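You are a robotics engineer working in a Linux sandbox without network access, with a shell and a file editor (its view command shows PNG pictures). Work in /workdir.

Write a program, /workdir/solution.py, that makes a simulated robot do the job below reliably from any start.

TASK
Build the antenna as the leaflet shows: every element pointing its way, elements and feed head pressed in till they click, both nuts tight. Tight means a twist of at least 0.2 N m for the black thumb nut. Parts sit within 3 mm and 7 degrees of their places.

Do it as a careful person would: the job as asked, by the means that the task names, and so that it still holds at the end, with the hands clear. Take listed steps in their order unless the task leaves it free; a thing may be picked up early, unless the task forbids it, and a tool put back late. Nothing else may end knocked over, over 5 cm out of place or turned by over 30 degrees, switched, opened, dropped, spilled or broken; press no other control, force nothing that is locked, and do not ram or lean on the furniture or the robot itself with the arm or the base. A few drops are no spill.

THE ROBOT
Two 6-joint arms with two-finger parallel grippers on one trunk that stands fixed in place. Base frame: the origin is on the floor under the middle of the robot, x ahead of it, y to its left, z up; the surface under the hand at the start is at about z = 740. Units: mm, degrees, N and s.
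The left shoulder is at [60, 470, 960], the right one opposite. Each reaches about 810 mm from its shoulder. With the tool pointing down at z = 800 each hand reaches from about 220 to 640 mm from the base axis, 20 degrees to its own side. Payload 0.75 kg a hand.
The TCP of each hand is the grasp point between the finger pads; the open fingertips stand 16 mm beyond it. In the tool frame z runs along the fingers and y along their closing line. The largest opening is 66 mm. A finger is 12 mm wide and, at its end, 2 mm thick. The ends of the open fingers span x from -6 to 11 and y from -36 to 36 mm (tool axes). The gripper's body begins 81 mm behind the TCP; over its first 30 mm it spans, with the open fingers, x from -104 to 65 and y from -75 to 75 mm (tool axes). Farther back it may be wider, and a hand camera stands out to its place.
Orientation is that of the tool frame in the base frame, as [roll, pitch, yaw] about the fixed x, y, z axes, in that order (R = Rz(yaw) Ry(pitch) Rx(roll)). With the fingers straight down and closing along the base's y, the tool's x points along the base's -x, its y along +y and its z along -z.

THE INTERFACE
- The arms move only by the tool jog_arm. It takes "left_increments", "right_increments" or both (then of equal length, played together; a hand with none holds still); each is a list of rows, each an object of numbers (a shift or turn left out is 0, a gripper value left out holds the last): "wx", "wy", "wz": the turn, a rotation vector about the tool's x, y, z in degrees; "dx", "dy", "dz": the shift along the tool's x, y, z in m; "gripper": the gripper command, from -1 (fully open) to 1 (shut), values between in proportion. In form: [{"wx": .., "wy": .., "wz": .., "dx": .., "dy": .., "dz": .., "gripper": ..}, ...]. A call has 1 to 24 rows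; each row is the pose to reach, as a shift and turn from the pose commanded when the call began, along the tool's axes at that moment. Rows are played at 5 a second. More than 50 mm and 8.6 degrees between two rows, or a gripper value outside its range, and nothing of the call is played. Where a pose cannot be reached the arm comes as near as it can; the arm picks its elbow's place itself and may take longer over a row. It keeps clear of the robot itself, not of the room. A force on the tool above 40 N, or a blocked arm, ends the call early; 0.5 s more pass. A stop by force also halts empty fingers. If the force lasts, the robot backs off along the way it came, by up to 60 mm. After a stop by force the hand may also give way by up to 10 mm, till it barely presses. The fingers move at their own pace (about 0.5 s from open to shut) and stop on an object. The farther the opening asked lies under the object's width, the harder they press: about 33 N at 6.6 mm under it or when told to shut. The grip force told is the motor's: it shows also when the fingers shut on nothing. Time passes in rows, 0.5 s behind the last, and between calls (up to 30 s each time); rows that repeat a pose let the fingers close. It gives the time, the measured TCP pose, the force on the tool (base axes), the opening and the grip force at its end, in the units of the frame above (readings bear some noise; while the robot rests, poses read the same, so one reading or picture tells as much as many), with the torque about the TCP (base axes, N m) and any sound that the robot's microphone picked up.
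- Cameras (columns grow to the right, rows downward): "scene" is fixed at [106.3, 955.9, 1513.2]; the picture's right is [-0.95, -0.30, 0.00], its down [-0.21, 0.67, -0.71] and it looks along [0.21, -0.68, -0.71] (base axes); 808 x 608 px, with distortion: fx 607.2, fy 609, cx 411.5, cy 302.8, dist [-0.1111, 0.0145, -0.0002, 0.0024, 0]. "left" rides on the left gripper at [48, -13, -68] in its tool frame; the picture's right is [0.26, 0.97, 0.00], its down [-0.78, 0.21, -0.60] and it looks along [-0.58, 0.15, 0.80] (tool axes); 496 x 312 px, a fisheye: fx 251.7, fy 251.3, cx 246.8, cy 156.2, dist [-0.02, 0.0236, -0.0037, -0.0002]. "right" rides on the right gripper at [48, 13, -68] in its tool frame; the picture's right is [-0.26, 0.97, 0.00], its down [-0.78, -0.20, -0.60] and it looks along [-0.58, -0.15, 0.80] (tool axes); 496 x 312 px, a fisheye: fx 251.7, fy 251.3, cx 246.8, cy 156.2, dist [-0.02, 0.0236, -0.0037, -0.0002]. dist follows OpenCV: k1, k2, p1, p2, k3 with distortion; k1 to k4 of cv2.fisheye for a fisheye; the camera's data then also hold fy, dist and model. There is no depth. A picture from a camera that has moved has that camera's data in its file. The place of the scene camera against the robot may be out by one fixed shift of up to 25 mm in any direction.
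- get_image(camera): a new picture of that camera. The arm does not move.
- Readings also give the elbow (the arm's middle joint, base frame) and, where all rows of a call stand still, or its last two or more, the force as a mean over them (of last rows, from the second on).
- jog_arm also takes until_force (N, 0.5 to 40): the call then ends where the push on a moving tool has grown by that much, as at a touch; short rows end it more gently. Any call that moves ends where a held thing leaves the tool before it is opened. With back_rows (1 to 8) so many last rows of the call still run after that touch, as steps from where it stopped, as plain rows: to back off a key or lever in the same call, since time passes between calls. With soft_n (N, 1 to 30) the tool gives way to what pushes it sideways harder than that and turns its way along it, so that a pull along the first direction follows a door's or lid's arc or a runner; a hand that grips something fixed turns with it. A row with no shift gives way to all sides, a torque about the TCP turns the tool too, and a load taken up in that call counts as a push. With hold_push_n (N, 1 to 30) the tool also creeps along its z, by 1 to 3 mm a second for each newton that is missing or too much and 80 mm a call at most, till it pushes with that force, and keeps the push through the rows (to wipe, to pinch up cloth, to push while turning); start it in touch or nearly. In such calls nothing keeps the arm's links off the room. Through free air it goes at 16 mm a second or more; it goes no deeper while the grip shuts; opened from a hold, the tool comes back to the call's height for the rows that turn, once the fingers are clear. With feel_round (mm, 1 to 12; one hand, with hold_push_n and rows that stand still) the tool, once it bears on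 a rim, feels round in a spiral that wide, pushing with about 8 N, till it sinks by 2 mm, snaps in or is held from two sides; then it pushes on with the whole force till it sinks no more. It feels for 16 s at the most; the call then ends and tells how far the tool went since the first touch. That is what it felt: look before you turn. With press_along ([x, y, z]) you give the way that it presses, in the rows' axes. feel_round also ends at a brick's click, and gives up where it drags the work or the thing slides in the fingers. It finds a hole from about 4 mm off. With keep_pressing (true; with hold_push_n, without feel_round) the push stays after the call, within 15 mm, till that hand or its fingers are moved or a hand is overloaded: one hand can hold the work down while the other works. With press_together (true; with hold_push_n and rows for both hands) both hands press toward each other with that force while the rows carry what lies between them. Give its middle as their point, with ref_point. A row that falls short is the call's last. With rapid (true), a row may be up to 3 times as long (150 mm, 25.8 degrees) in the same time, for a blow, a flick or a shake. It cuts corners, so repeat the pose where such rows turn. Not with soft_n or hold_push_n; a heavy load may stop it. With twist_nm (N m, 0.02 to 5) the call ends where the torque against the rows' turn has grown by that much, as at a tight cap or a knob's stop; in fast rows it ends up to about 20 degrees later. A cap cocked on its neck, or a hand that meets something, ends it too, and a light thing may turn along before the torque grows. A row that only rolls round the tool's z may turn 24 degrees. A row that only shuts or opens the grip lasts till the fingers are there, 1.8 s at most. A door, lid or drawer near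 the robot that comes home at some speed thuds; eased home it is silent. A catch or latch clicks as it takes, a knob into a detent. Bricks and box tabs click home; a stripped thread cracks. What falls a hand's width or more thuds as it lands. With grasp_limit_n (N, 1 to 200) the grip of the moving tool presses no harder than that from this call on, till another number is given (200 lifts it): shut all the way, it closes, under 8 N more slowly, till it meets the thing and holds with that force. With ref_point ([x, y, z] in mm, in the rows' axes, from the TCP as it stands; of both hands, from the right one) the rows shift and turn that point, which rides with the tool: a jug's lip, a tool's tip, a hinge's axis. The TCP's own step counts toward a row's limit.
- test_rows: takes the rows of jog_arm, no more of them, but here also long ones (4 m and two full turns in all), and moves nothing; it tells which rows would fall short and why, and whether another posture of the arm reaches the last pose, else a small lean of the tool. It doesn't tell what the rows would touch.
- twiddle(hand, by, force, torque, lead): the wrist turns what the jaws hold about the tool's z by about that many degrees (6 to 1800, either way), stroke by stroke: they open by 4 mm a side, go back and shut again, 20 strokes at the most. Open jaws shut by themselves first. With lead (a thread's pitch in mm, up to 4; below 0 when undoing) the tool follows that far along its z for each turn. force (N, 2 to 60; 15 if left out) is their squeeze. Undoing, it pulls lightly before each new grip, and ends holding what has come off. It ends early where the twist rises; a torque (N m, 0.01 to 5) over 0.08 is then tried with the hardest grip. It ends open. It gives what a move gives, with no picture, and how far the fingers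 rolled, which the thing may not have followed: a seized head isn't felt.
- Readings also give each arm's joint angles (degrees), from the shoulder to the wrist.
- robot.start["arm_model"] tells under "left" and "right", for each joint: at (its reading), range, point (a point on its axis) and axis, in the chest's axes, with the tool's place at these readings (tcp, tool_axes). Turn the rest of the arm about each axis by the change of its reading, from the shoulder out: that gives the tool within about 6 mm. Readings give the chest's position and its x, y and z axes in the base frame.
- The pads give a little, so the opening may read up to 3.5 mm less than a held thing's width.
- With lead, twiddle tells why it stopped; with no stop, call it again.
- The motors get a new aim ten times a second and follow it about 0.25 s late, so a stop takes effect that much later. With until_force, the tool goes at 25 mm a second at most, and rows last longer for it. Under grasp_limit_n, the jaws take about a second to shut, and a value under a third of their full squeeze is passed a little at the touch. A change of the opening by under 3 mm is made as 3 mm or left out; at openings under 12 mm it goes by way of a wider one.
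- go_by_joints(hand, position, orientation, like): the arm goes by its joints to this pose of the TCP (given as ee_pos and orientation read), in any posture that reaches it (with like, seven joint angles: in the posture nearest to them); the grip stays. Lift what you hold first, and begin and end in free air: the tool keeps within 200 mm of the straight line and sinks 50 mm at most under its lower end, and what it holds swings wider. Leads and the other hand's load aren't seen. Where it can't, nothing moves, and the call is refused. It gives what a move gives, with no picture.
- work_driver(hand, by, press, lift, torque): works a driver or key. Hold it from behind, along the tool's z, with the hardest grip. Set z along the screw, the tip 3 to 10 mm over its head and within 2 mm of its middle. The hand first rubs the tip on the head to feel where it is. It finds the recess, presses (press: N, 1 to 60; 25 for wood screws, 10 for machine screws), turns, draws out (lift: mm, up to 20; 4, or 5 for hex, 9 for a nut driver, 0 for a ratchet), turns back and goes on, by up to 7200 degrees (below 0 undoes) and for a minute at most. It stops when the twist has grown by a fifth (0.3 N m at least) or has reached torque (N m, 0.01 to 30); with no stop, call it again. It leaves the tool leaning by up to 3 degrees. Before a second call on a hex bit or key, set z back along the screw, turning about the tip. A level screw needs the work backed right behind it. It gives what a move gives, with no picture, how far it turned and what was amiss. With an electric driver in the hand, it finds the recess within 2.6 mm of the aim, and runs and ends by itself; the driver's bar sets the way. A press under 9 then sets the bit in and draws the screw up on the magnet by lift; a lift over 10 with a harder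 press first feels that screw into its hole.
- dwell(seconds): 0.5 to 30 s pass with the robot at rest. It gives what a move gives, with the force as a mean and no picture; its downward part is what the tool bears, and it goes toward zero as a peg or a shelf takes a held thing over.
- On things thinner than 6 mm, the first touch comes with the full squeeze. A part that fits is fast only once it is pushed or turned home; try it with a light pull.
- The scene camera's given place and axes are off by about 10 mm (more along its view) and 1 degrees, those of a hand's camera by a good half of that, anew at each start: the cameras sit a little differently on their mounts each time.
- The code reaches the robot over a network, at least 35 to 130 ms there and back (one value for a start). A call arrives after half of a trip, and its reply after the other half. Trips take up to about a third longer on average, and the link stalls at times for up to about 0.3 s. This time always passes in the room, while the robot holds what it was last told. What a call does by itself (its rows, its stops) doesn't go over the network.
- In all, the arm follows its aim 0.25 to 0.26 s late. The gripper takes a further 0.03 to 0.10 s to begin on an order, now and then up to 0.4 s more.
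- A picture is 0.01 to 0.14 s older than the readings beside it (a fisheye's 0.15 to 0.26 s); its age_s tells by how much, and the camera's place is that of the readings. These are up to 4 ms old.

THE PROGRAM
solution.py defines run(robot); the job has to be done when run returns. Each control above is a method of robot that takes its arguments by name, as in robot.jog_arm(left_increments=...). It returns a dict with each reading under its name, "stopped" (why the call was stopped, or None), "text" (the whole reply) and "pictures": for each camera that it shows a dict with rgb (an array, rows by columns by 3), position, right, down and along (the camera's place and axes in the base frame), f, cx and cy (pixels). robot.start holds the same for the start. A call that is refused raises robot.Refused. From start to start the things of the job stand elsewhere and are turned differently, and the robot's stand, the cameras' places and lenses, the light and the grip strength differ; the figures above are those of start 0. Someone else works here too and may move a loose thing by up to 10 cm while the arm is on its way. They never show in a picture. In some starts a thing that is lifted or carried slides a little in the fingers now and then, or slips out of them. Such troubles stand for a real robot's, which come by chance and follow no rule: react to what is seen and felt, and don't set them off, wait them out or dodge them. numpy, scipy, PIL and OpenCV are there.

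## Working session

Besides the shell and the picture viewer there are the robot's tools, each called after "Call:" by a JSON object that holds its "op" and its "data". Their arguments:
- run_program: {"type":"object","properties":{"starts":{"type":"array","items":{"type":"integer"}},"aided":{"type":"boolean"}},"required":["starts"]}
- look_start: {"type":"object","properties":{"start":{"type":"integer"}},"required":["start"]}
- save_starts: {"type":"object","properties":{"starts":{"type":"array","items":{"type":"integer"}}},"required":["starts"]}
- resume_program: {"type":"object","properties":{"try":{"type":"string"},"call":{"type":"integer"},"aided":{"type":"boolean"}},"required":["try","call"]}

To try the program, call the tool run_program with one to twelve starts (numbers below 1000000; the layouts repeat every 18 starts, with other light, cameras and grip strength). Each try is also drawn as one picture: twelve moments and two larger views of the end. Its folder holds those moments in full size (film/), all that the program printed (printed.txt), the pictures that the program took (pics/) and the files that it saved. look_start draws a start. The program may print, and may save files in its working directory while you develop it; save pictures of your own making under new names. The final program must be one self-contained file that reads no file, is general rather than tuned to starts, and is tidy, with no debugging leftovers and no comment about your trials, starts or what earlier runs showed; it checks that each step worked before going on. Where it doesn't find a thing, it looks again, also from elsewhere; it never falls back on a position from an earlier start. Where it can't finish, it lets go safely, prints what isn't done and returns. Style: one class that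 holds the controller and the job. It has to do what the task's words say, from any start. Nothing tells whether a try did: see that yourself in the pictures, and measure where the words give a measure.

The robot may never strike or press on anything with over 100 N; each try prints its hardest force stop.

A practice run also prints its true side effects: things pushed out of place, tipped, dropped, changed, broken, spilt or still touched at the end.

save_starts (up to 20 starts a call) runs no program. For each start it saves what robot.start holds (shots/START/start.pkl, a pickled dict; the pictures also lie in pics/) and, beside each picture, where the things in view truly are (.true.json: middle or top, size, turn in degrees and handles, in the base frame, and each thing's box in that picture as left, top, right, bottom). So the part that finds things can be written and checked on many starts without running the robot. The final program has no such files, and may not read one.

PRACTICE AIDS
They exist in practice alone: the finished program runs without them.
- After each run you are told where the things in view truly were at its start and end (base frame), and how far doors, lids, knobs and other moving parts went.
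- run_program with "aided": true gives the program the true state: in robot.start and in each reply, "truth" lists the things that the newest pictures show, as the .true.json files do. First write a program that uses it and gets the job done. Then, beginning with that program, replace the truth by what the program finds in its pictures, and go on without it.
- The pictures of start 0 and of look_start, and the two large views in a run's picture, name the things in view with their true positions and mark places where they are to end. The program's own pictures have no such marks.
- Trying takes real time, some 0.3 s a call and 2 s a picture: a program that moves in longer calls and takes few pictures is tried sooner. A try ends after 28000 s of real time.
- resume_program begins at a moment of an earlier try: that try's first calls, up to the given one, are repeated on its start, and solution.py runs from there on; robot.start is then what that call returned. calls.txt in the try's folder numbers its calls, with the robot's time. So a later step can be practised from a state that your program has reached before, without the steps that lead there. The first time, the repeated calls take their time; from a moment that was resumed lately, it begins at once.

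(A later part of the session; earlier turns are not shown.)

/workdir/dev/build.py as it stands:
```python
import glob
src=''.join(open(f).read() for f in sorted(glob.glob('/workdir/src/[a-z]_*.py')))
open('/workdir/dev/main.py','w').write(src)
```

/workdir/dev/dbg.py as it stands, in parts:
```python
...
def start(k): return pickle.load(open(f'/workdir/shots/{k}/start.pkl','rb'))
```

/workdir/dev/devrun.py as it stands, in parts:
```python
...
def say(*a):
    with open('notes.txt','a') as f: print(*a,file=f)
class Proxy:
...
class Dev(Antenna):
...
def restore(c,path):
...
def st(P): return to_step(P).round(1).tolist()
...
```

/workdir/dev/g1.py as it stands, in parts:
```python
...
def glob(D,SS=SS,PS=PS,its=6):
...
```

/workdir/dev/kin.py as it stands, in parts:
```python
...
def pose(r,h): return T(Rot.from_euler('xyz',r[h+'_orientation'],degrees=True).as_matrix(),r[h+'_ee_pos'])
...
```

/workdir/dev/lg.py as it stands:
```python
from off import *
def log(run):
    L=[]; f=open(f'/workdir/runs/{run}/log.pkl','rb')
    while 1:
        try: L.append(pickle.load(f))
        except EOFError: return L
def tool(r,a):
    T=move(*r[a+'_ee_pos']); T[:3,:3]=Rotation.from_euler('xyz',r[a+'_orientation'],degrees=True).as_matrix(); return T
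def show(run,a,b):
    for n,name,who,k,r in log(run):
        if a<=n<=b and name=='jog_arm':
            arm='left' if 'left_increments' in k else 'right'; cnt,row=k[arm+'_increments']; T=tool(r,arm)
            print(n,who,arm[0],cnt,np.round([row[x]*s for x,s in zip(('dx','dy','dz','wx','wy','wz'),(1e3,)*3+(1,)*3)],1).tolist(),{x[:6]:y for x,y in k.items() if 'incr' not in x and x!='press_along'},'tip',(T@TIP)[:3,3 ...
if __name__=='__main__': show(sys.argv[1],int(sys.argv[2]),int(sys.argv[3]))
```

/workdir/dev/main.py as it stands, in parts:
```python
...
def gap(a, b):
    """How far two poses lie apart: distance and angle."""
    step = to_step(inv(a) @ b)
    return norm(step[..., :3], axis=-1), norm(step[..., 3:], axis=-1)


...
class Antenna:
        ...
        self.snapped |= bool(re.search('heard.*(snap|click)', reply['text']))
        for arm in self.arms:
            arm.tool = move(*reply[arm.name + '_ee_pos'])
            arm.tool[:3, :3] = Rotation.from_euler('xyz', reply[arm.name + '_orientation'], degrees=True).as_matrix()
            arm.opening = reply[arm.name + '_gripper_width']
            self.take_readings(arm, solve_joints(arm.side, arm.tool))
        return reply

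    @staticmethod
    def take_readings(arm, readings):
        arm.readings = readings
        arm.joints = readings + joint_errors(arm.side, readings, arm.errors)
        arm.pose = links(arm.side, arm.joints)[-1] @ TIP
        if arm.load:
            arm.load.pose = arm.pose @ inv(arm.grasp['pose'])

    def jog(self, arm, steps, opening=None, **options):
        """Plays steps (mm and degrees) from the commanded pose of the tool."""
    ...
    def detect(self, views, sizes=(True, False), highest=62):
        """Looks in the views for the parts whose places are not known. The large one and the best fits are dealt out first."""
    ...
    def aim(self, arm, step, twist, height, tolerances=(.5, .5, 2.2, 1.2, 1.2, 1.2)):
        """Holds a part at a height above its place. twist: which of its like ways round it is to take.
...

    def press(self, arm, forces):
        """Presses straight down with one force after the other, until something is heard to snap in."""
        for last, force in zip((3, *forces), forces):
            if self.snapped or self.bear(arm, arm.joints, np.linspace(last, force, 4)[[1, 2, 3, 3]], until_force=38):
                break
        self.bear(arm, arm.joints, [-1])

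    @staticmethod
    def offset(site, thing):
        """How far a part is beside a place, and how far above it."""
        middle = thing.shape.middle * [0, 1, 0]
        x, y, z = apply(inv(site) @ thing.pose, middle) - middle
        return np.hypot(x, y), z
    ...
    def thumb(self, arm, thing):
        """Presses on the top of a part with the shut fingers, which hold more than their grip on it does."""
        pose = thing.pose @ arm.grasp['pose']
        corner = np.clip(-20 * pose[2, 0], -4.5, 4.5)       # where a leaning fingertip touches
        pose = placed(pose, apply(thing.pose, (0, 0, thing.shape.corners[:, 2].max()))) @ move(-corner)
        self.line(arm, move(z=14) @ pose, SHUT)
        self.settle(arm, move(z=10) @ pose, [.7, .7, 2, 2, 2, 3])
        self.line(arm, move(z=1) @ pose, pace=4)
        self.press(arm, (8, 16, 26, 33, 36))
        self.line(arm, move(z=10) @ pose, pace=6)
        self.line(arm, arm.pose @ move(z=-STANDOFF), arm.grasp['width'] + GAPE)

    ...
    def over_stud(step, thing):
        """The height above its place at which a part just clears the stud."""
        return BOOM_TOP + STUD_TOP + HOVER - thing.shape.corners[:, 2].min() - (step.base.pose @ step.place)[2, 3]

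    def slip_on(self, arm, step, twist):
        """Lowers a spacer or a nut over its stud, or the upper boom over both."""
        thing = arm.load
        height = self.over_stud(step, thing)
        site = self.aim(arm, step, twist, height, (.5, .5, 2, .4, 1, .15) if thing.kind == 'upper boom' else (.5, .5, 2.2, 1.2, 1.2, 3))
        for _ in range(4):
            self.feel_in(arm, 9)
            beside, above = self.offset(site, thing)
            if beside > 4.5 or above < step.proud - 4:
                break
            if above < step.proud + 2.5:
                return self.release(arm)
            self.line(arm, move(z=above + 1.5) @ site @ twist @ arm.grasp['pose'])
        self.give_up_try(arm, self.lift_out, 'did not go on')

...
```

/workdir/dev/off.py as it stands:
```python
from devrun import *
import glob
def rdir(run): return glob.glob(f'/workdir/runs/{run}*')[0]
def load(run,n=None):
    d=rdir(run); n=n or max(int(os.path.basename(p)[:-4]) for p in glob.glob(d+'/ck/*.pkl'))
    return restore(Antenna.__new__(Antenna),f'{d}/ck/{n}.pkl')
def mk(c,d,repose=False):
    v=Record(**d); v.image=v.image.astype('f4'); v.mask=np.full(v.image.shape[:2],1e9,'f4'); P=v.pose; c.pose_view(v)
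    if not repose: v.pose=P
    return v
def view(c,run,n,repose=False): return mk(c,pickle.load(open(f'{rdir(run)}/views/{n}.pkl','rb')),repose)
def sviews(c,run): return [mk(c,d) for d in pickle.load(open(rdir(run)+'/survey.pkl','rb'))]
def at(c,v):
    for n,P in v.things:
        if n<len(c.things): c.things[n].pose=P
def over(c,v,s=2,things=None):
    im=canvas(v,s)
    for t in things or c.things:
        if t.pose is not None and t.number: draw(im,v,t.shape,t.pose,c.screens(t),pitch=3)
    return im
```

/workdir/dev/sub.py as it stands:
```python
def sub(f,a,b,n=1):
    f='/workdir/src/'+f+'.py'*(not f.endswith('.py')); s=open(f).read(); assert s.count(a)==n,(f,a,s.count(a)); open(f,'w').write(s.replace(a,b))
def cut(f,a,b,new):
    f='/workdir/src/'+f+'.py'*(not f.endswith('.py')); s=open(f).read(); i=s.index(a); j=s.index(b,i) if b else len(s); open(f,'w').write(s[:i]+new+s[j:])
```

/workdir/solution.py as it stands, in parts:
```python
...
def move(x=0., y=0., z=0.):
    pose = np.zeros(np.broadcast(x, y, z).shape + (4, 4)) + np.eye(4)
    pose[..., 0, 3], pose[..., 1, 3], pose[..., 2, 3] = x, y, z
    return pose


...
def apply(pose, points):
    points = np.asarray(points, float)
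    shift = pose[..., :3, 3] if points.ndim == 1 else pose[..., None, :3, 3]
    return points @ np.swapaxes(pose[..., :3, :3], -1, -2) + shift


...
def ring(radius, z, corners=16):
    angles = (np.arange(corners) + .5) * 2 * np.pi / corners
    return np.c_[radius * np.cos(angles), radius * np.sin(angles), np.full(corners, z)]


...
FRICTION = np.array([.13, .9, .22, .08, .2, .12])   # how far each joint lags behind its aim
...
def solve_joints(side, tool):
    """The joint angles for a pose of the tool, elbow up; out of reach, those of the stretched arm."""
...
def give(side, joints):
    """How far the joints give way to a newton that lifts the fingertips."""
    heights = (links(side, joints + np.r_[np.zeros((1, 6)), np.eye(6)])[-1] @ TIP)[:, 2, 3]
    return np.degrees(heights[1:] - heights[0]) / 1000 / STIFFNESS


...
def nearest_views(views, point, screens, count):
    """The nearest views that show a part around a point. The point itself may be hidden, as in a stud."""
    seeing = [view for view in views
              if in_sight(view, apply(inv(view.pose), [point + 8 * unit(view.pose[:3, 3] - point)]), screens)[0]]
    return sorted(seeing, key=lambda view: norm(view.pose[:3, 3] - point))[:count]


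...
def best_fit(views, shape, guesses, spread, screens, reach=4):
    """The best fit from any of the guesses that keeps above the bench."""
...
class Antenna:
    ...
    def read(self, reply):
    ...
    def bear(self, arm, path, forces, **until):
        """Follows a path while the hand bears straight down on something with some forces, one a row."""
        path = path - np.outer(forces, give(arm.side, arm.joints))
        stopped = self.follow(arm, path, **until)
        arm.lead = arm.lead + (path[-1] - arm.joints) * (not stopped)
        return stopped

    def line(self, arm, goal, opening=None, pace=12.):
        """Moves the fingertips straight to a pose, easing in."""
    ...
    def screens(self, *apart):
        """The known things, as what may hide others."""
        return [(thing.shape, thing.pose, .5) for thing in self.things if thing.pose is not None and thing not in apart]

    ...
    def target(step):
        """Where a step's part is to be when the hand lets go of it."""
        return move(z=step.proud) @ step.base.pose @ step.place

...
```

```bash
cd /workdir/dev; export OMP_NUM_THREADS=1 OPENBLAS_NUM_THREADS=1; nproc; cat > y6.py <<'E'
from off import *
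from multiprocessing import Pool
def one(d):
    run=os.path.basename(d); out=[]
    for n in sorted(int(os.path.basename(p)[:-4]) for p in glob.glob(d+'/ck/*.pkl'))[1:]:
        c=load(run,n); todo=[s for s in c.steps if not s.done]
        if not todo: continue
        s=todo[0]; V=[view(c,run,c.nv)]; t=s.part; G=move(z=np.array([0,5,12,20]))@c.target(s)
        r=best_fit(nearest_views(V,apply(G[0],t.shape.middle),[],6),t.shape,G,[2,2,4,2,2,2],c.screens(t),6)
        out.append((t.kind,round(r.score,2),r.count,run[-3:],s.number,st(inv(G[0])@r.pose)))
    return out
if __name__=='__main__':
    R=sum(Pool(4).map(one,sorted(glob.glob('/workdir/runs/05[57]_*'))),[])
    for k in set(r[0] for r in R):
        S=sorted([r for r in R if r[0]==k and r[2]>20],key=lambda r:-r[1]); print(k,len(S)); [print('  ',s[1:]) for s in S[:5]]
E
python3 y6.py
cat > t10.py <<'E'
from devrun import *
from lg import log,tool
CASES={301:('055_start134',26,'left'),283:('044_start113',16,'left'),1537:('057_start206',26,'right'),1737:('055_start134',26,'right')}
import glob
def run(robot):
  try:
    for call,(name,F,side) in CASES.items():
        L={x[0]:x for x in log(name)}
        if abs(L[call][4]['t']-robot.start['t'])<3: break
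    else: say('no case',robot.start['t']); return
    d='/workdir/runs/'+name; n=max(k for k in (int(os.path.basename(p)[:-4]) for p in glob.glob(d+'/ck/*.pkl')) if k<call)
    c=restore(Dev.__new__(Dev),f'{d}/ck/{n}.pkl'); c.robot=Proxy(robot,call); c.read(robot.start); arm=c.arms[side=='right']
    prev=solve_joints(arm.side,tool(L[call-1][4],side)); g=give(arm.side,prev)[2]
    arm.lead=-np.sign(g)*FRICTION+prev-F*g-arm.readings
    say(name,call,c.reply[side+'_contact_force'],L[call][4][side+'_contact_force'],c.snapped)
    for force,r in ((F,4),(F,8),(F+5,8),(F+5,12)):
        s=c.bear(arm,arm.joints+np.r_[ring(r,0,8),ring(r,0,8)[:1]*[[1],[0]]]@give(arm.side,arm.joints),[force],until_force=38)
        say(force,r,s,c.snapped,c.reply[side+'_contact_force'],arm.pose[:3,3].round(1))
        if s or c.snapped: break
    c.bear(arm,arm.joints,[-1]); c.line(arm,move(z=30)@arm.pose)
  except Exception: say(traceback.format_exc())
E
cd ..; printf "import sys; sys.path.insert(0,'/workdir/dev')\nfrom t10 import run\n" > solution.py; ls runs | tail -3; head -3 runs/055_start134/calls.txt | cut -c1-150; grep -n "^ *301\b" runs/055_start134/calls.txt | cut -c1-200
```

```text
1
spacer 0
feed head 12
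   (np.float64(0.28), np.int64(56), '224', 17, [1.1, 1.0, -1.0, -0.0, -0.1, 0.3])
   (np.float64(0.27), np.int64(63), '168', 17, [-0.1, 0.1, 0.7, -0.2, -0.0, -0.0])
   (np.float64(0.27), np.int64(39), '206', 17, [0.9, 0.2, -3.4, -0.1, -1.0, 0.2])
   (np.float64(0.24), np.int64(63), '161', 17, [2.0, 0.6, 12.1, 0.1, 0.1, -0.2])
   (np.float64(0.24), np.int64(65), '165', 17, [-0.4, -0.6, -0.6, 0.1, -0.1, -0.3])
element 46
   (np.float64(0.4), np.int64(70), '168', 16, [2.0, 1.6, -3.3, -0.0, 0.3, 0.0])
   (np.float64(0.32), np.int64(93), '146', 14, [0.1, -0.6, 12.4, 0.2, 0.3, 0.4])
   (np.float64(0.32), np.int64(104), '159', 14, [0.1, -0.5, 22.0, 0.3, 0.2, 0.3])
   (np.float64(0.3), np.int64(67), '158', 15, [-1.2, -1.5, -1.5, 0.2, -0.3, 1.0])
   (np.float64(0.27), np.int64(107), '152', 14, [0.4, 0.1, 12.5, 1.2, -0.1, 0.2])
upper boom 3
   (np.float64(0.22), np.int64(481), '164', 8, [1.6, -1.6, 9.9, 0.6, -0.1, -0.0])
   (np.float64(0.08), np.int64(319), '158', 8, [0.2, 0.1, 20.7, -0.1, -0.5, -0.1])
   (np.float64(0.08), np.int64(334), '160', 8, [-0.3, -0.3, -0.8, -0.6, -0.5, 0.1])
nut 5
   (np.float64(0.4), np.int64(41), '206', 9, [-0.9, 0.1, 12.2, -0.1, -0.1, -0.0])
   (np.float64(0.34), np.int64(41), '152', 9, [0.0, 0.3, 14.1, -0.0, 0.0, -0.0])
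   (np.float64(0.3), np.int64(42), '164', 9, [-0.2, -0.1, 11.2, -0.0, 0.0, 0.0])
   (np.float64(0.29), np.int64(41), '159', 9, [-0.2, -0.3, 18.9, 0.0, -0.0, -0.0])
   (np.float64(0.19), np.int64(21), '170', 9, [0.1, -0.2, 17.8, 0.0, 0.0, -0.0])
057_start168
057_start206
057_start224
1 6.5 s jog_arm
2 8.9 s jog_arm
3 9.9 s dwell
301:301 667.8 s jog_arm
```

```bash
cd /workdir/dev; sed -i "s/if abs(L\[call\]\[4\]\['t'\]-robot.start\['t'\])<3: break/if norm(np.subtract(L[call][4][side+'_ee_pos'],robot.start[side+'_ee_pos']))<4 and abs(L[call][4]['t']-robot.start['t'])<30: break/" t10.py; grep -n "break" t10.py
```

```text
9:        if norm(np.subtract(L[call][4][side+'_ee_pos'],robot.start[side+'_ee_pos']))<4 and abs(L[call][4]['t']-robot.start['t'])<30: break
19:        if s or c.snapped: break
```

Call:
{"op": "resume_program", "data": {"try": "055_start134", "call": 301}}

```text
start 134: the program ran to its end; ended at 676 s after 3 calls; force stops 0; side effects: none; picture: runs/058_start134/film.png
truly, at the start (base frame, mm): upper boom middle [300.0, 120.0, 758.0], turned -90.0 degrees; red antenna element middle [431.0, 576.0, 747.0], turned -6.0 degrees; red antenna element middle [586.0, -125.0, 760.0], turned -90.0 degrees; orange antenna element middle [382.0, 127.0, 747.0], turned -88.0 degrees; orange antenna element middle [381.0, -311.0, 747.0], turned -95.0 degrees; yellow antenna element middle [385.0, 245.0, 747.0], turned -124.0 degrees; yellow antenna element middle [521.0, -310.0, 747.0], turned -46.0 degrees; green antenna element middle [570.0, 626.0, 747.0], turned 48.0 degrees; green antenna element middle [609.0, 144.0, 747.0], turned 46.0 degrees; blue antenna element middle [407.0, 436.0, 747.0], turned 57.0 degrees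; purple antenna element middle [608.0, 250.0, 748.0], turned 133.0 degrees; purple antenna element middle [657.0, -263.0, 748.0], turned 52.0 degrees; brass spacer middle [344.0, 342.0, 750.0], turned -19.0 degrees; white spacer middle [446.0, 75.0, 750.0], turned 130.0 degrees; black thumb nut middle [638.0, -72.0, 748.0], turned -29.0 degrees; black thumb nut middle [394.0, -56.0, 748.0], turned 46.0 degrees
truly, at the end (base frame, mm): upper boom middle [300.0, 120.0, 758.0], turned -90.0 degrees; red antenna element middle [571.0, 275.0, 812.0], turned -90.0 degrees; red antenna element middle [371.0, -131.0, 747.0], turned 21.0 degrees; orange antenna element middle [382.0, 127.0, 747.0], turned -88.0 degrees; orange antenna element middle [381.0, -311.0, 747.0], turned -95.0 degrees; yellow antenna element middle [423.0, 307.0, 747.0], turned 45.0 degrees; yellow antenna element middle [521.0, -310.0, 747.0], turned -46.0 degrees; green antenna element middle [570.0, 626.0, 747.0], turned 48.0 degrees; green antenna element middle [604.0, 408.0, 747.0], turned 44.0 degrees; blue antenna element middle [407.0, 436.0, 747.0], turned 57.0 degrees; blue antenna element middle [527.0, -48.0, 747.0], turned -95.0 degrees; purple antenna element middle [604.0, 314.0, 748.0], turned 89.0 degrees; brass spacer middle [344.0, 342.0, 750.0], turned -19.0 degrees; white spacer middle [418.0, 363.0, 750.0], turned -117.0 degrees; black thumb nut middle [638.0, -72.0, 748.0], turned -29.0 degrees; black thumb nut middle [394.0, -56.0, 748.0], turned 46.0 degrees
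```

Call:
{"op": "resume_program", "data": {"try": "044_start113", "call": 283}}

```text
refused: try: one of 056_start188, 057_start167, 057_start159, 057_start165, 057_start161, 057_start160, 057_start164, 057_start158, 057_start224, 057_start168, 057_start206, 058_start134
```

```bash
cd /workdir; cp cache/solution_051.py solution.py; tail -n 20 runs/05[89]*/notes.txt
```

```text
055_start134 301 [10.1, -4.9, 23.7] [9.8, -5.1, 24.5] False
   #302 jog_arm until_=38 heard: snap
26 4 False True [7.0, -2.6, 25.4] [507.7 274.  829.8]
```

```bash
cd /workdir; printf "import sys; sys.path.insert(0,'/workdir/dev')\nfrom t10 import run\n" > solution.py
```

```text
(no output)
```

Call:
{"op": "resume_program", "data": {"try": "057_start206", "call": 1537}}

```text
start 206: the program ran to its end; ended at 3018 s after 4 calls; force stops 0; side effects: none; picture: runs/059_start206/film.png
truly, at the start (base frame, mm): upper boom middle [300.0, 120.0, 758.0], turned -90.0 degrees; red antenna element middle [431.0, 576.0, 747.0], turned -6.0 degrees; red antenna element middle [586.0, -125.0, 760.0], turned -90.0 degrees; orange antenna element middle [382.0, 127.0, 747.0], turned -88.0 degrees; orange antenna element middle [381.0, -311.0, 747.0], turned -95.0 degrees; yellow antenna element middle [385.0, 245.0, 747.0], turned -124.0 degrees; yellow antenna element middle [521.0, -310.0, 747.0], turned -46.0 degrees; green antenna element middle [570.0, 626.0, 747.0], turned 48.0 degrees; green antenna element middle [609.0, 144.0, 747.0], turned 46.0 degrees; blue antenna element middle [407.0, 436.0, 747.0], turned 57.0 degrees; blue antenna element middle [551.0, 19.0, 752.0], turned 44.0 degrees; purple antenna element middle [608.0, 250.0, 748.0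], turned 133.0 degrees; purple antenna element middle [657.0, -263.0, 748.0], turned 52.0 degrees; brass spacer middle [344.0, 342.0, 750.0], turned -19.0 degrees; white spacer middle [446.0, 75.0, 750.0], turned 130.0 degrees; black thumb nut middle [638.0, -72.0, 748.0], turned -29.0 degrees
truly, at the end (base frame, mm): upper boom middle [500.0, 140.0, 840.0], turned -90.0 degrees; red antenna element middle [571.0, 275.0, 812.0], turned -90.0 degrees; red antenna element middle [430.0, 275.0, 852.0], turned 90.0 degrees; orange antenna element middle [442.0, 218.0, 811.0], turned 90.0 degrees; orange antenna element middle [558.0, 218.0, 852.0], turned -90.0 degrees; yellow antenna element middle [548.0, 167.0, 812.0], turned -90.0 degrees; yellow antenna element middle [453.0, 167.0, 852.0], turned 90.0 degrees; green antenna element middle [539.0, 121.0, 852.0], turned -90.0 degrees; green antenna element middle [461.0, 121.0, 812.0], turned 90.0 degrees; blue antenna element middle [532.0, 79.0, 812.0], turned -90.0 degrees; purple antenna element middle [474.0, 39.0, 812.0], turned 90.0 degrees; purple antenna element middle [526.0, 38.0, 852.0], turned -91.0 degrees; brass spacer middle [500.0, 314.0, 820.0], turned -92.0 degrees; white spacer middle [500.0, 2.0, 820.0], turned -123.0 degrees; black thumb nut middle [500.0, 2.0, 858.0], turned 79.0 degrees; black thumb nut middle [500.0, 314.0, 858.0], turned -157.0 degrees
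```

```bash
cd /workdir; cp cache/solution_051.py solution.py; tail -n 20 runs/059*/notes.txt
```

```text
057_start206 1537 [12.1, 9.2, 30.8] [12.0, 9.2, 31.5] False
26 4 False False [12.7, 8.2, 30.0] [504.1 -32.8 880.8]
   #1539 jog_arm until_=38 heard: snap
26 8 False True [16.8, 11.8, 28.5] [504.4 -32.6 877.2]
```

```bash
cd /workdir/dev; export OMP_NUM_THREADS=1 OPENBLAS_NUM_THREADS=1; cat > ed.py <<'E'
from sub import *
cut('k_skill','    def press(','    @staticmethod\n    def offset','''    def press(self, arm, forces):
        """Presses straight down with one force after the other, until something is heard to snap in.
        Empty fingers that press hard also rock what they press on, to free a peg that has jammed."""
        sway = np.r_[ring(.3, 0, 8), ring(.3, 0, 8)[:1], np.zeros((1, 3))] @ give(arm.side, arm.joints)
        for last, force in zip((3, *forces), forces):
            if self.snapped or self.bear(arm, arm.joints, np.linspace(last, force, 4)[[1, 2, 3, 3]], until_force=38):
                break
            if force > 20 and not (arm.load or self.snapped) and self.bear(arm, arm.joints + force * sway, [force], until_force=38):
                break
        self.bear(arm, arm.joints, [-1])

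''')
sub('k_skill','(8, 16, 26, 33, 36)','(8, 16, 26, 31, 35)')
E
python3 ed.py; python3 build.py; python3 -m pyflakes main.py 2>&1 | head; python3 -c "import ast;ast.parse(open('main.py').read())"; grep -c "^class " main.py; awk 'length>135' main.py; wc -l main.py; sed -n 1,30p main.py; grep -n "last_seen" main.py; cp main.py ../solution.py; cp main.py ../cache/solution_060.py; cp -r ../src ../cache/src_060
```

```text
python3.13: No module named pyflakes
1
            return best_fit(nearest_views(views, apply(guesses[0], thing.shape.middle), [], 6), thing.shape, guesses, spread, screens, 6)
        site = self.aim(arm, step, twist, height, (.5, .5, 2, .4, 1, .15) if thing.kind == 'upper boom' else (.5, .5, 2.2, 1.2, 1.2, 3))
2353 main.py
"""Builds the two-boom antenna with two arms, guided by the hand cameras."""
import functools
import itertools
import re
from types import SimpleNamespace as Record

import cv2
import numpy as np
from numpy.linalg import inv, norm
from scipy.ndimage import binary_fill_holes
from scipy.optimize import least_squares
from scipy.spatial import ConvexHull
from scipy.spatial.transform import Rotation

cv2.setNumThreads(1)


# ---------------------------------------------------------------- poses (4 x 4 or stacks of them, mm and degrees)

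def move(x=0., y=0., z=0.):
    pose = np.zeros(np.broadcast(x, y, z).shape + (4, 4)) + np.eye(4)
    pose[..., 0, 3], pose[..., 1, 3], pose[..., 2, 3] = x, y, z
    return pose


def turn(axis, angle):
    i, j = {'x': (1, 2), 'y': (2, 0), 'z': (0, 1)}[axis]
    pose = np.zeros(np.shape(angle) + (4, 4)) + np.eye(4)
    pose[..., i, i] = pose[..., j, j] = np.cos(np.radians(angle))
    pose[..., j, i] = np.sin(np.radians(angle))
1036:                     last_seen=None, vain_searches=0, plainness=0.)
1456:            thing.last_seen, thing.pose, thing.plainness = apply(thing.pose, thing.shape.middle), None, 0.
1471:            for yaw, pitch, roll in ((0, 0, 0), (20, -20, 20), (-60, 10, -20), (170, 15, 10)) * (thing.last_seen is not None):
1473:                yield self.look_at(self.arms, np.r_[thing.last_seen[:2], TABLE + 20], 300, like)
1923:            thing.last_seen = None
```

```bash
cd /workdir/dev; export OMP_NUM_THREADS=1 OPENBLAS_NUM_THREADS=1; cat > ed.py <<'E'
from sub import *
sub('i_look','''            return best_fit(nearest_views(views, apply(guesses[0], thing.shape.middle), [], 6), thing.shape, guesses, spread, screens, 6)
''','''            near = nearest_views(views, apply(guesses[0], thing.shape.middle), [], 6)
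            return best_fit(near, thing.shape, guesses, spread, screens, 6)
''')
sub('k_skill','''        height = self.over_stud(step, thing)
        site = self.aim(arm, step, twist, height, (.5, .5, 2, .4, 1, .15) if thing.kind == 'upper boom' else (.5, .5, 2.2, 1.2, 1.2, 3))
''','''        tolerances = (.5, .5, 2, .4, 1, .15) if thing.kind == 'upper boom' else (.5, .5, 2.2, 1.2, 1.2, 3)
        site = self.aim(arm, step, twist, self.over_stud(step, thing), tolerances)
''')
E
python3 ed.py; python3 build.py; cat > y7.py <<'E'
from off import *
# the survey's finds must be what they were
for d in sorted(glob.glob('/workdir/runs/057_*')):
    run=os.path.basename(d); n=min(int(os.path.basename(p)[:-4]) for p in glob.glob(d+'/ck/*.pkl')); c=load(run,n)
    V=[view(c,run,k,True) for k in range(1,c.nv+1)]
    T=[t for t in c.things if t.loose and t.paint in('white','many')]; old=[t.pose for t in T]
    for t in T: t.pose=None
    c.detect(V); print(run,[(t.kind,None if t.pose is None or o is None else round(float(gap(o,t.pose)[0]),1)) for t,o in zip(T,old)],flush=True)
E
timeout 560 python3 y7.py; cp main.py ../solution.py; cp main.py ../cache/solution_060.py; rm -r ../cache/src_060; cp -r ../src ../cache/src_060; grep -n "open(\|sys\.\|pickle" ../solution.py
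```

```text
057_start158 [('spacer', 0.0), ('upper boom', 0.0), ('feed head', 0.0)]
057_start159 [('spacer', 0.0), ('upper boom', 0.0), ('feed head', 0.0)]
057_start160 [('spacer', 0.0), ('upper boom', 0.0), ('feed head', 0.0)]
057_start161 [('spacer', 0.2), ('upper boom', 0.2), ('feed head', 1.4)]
057_start164 [('spacer', 0.0), ('upper boom', 0.0), ('feed head', 0.0)]
057_start165 [('spacer', 0.0), ('upper boom', 0.0), ('feed head', 0.0)]
057_start167 [('spacer', 0.1), ('upper boom', 0.4), ('feed head', 0.2)]
057_start168 [('spacer', 0.0), ('upper boom', 0.0), ('feed head', 0.0)]
057_start206 [('spacer', 0.0), ('upper boom', 0.0), ('feed head', 0.0)]
057_start224 [('spacer', 0.0), ('upper boom', 0.0), ('feed head', 0.0)]
```

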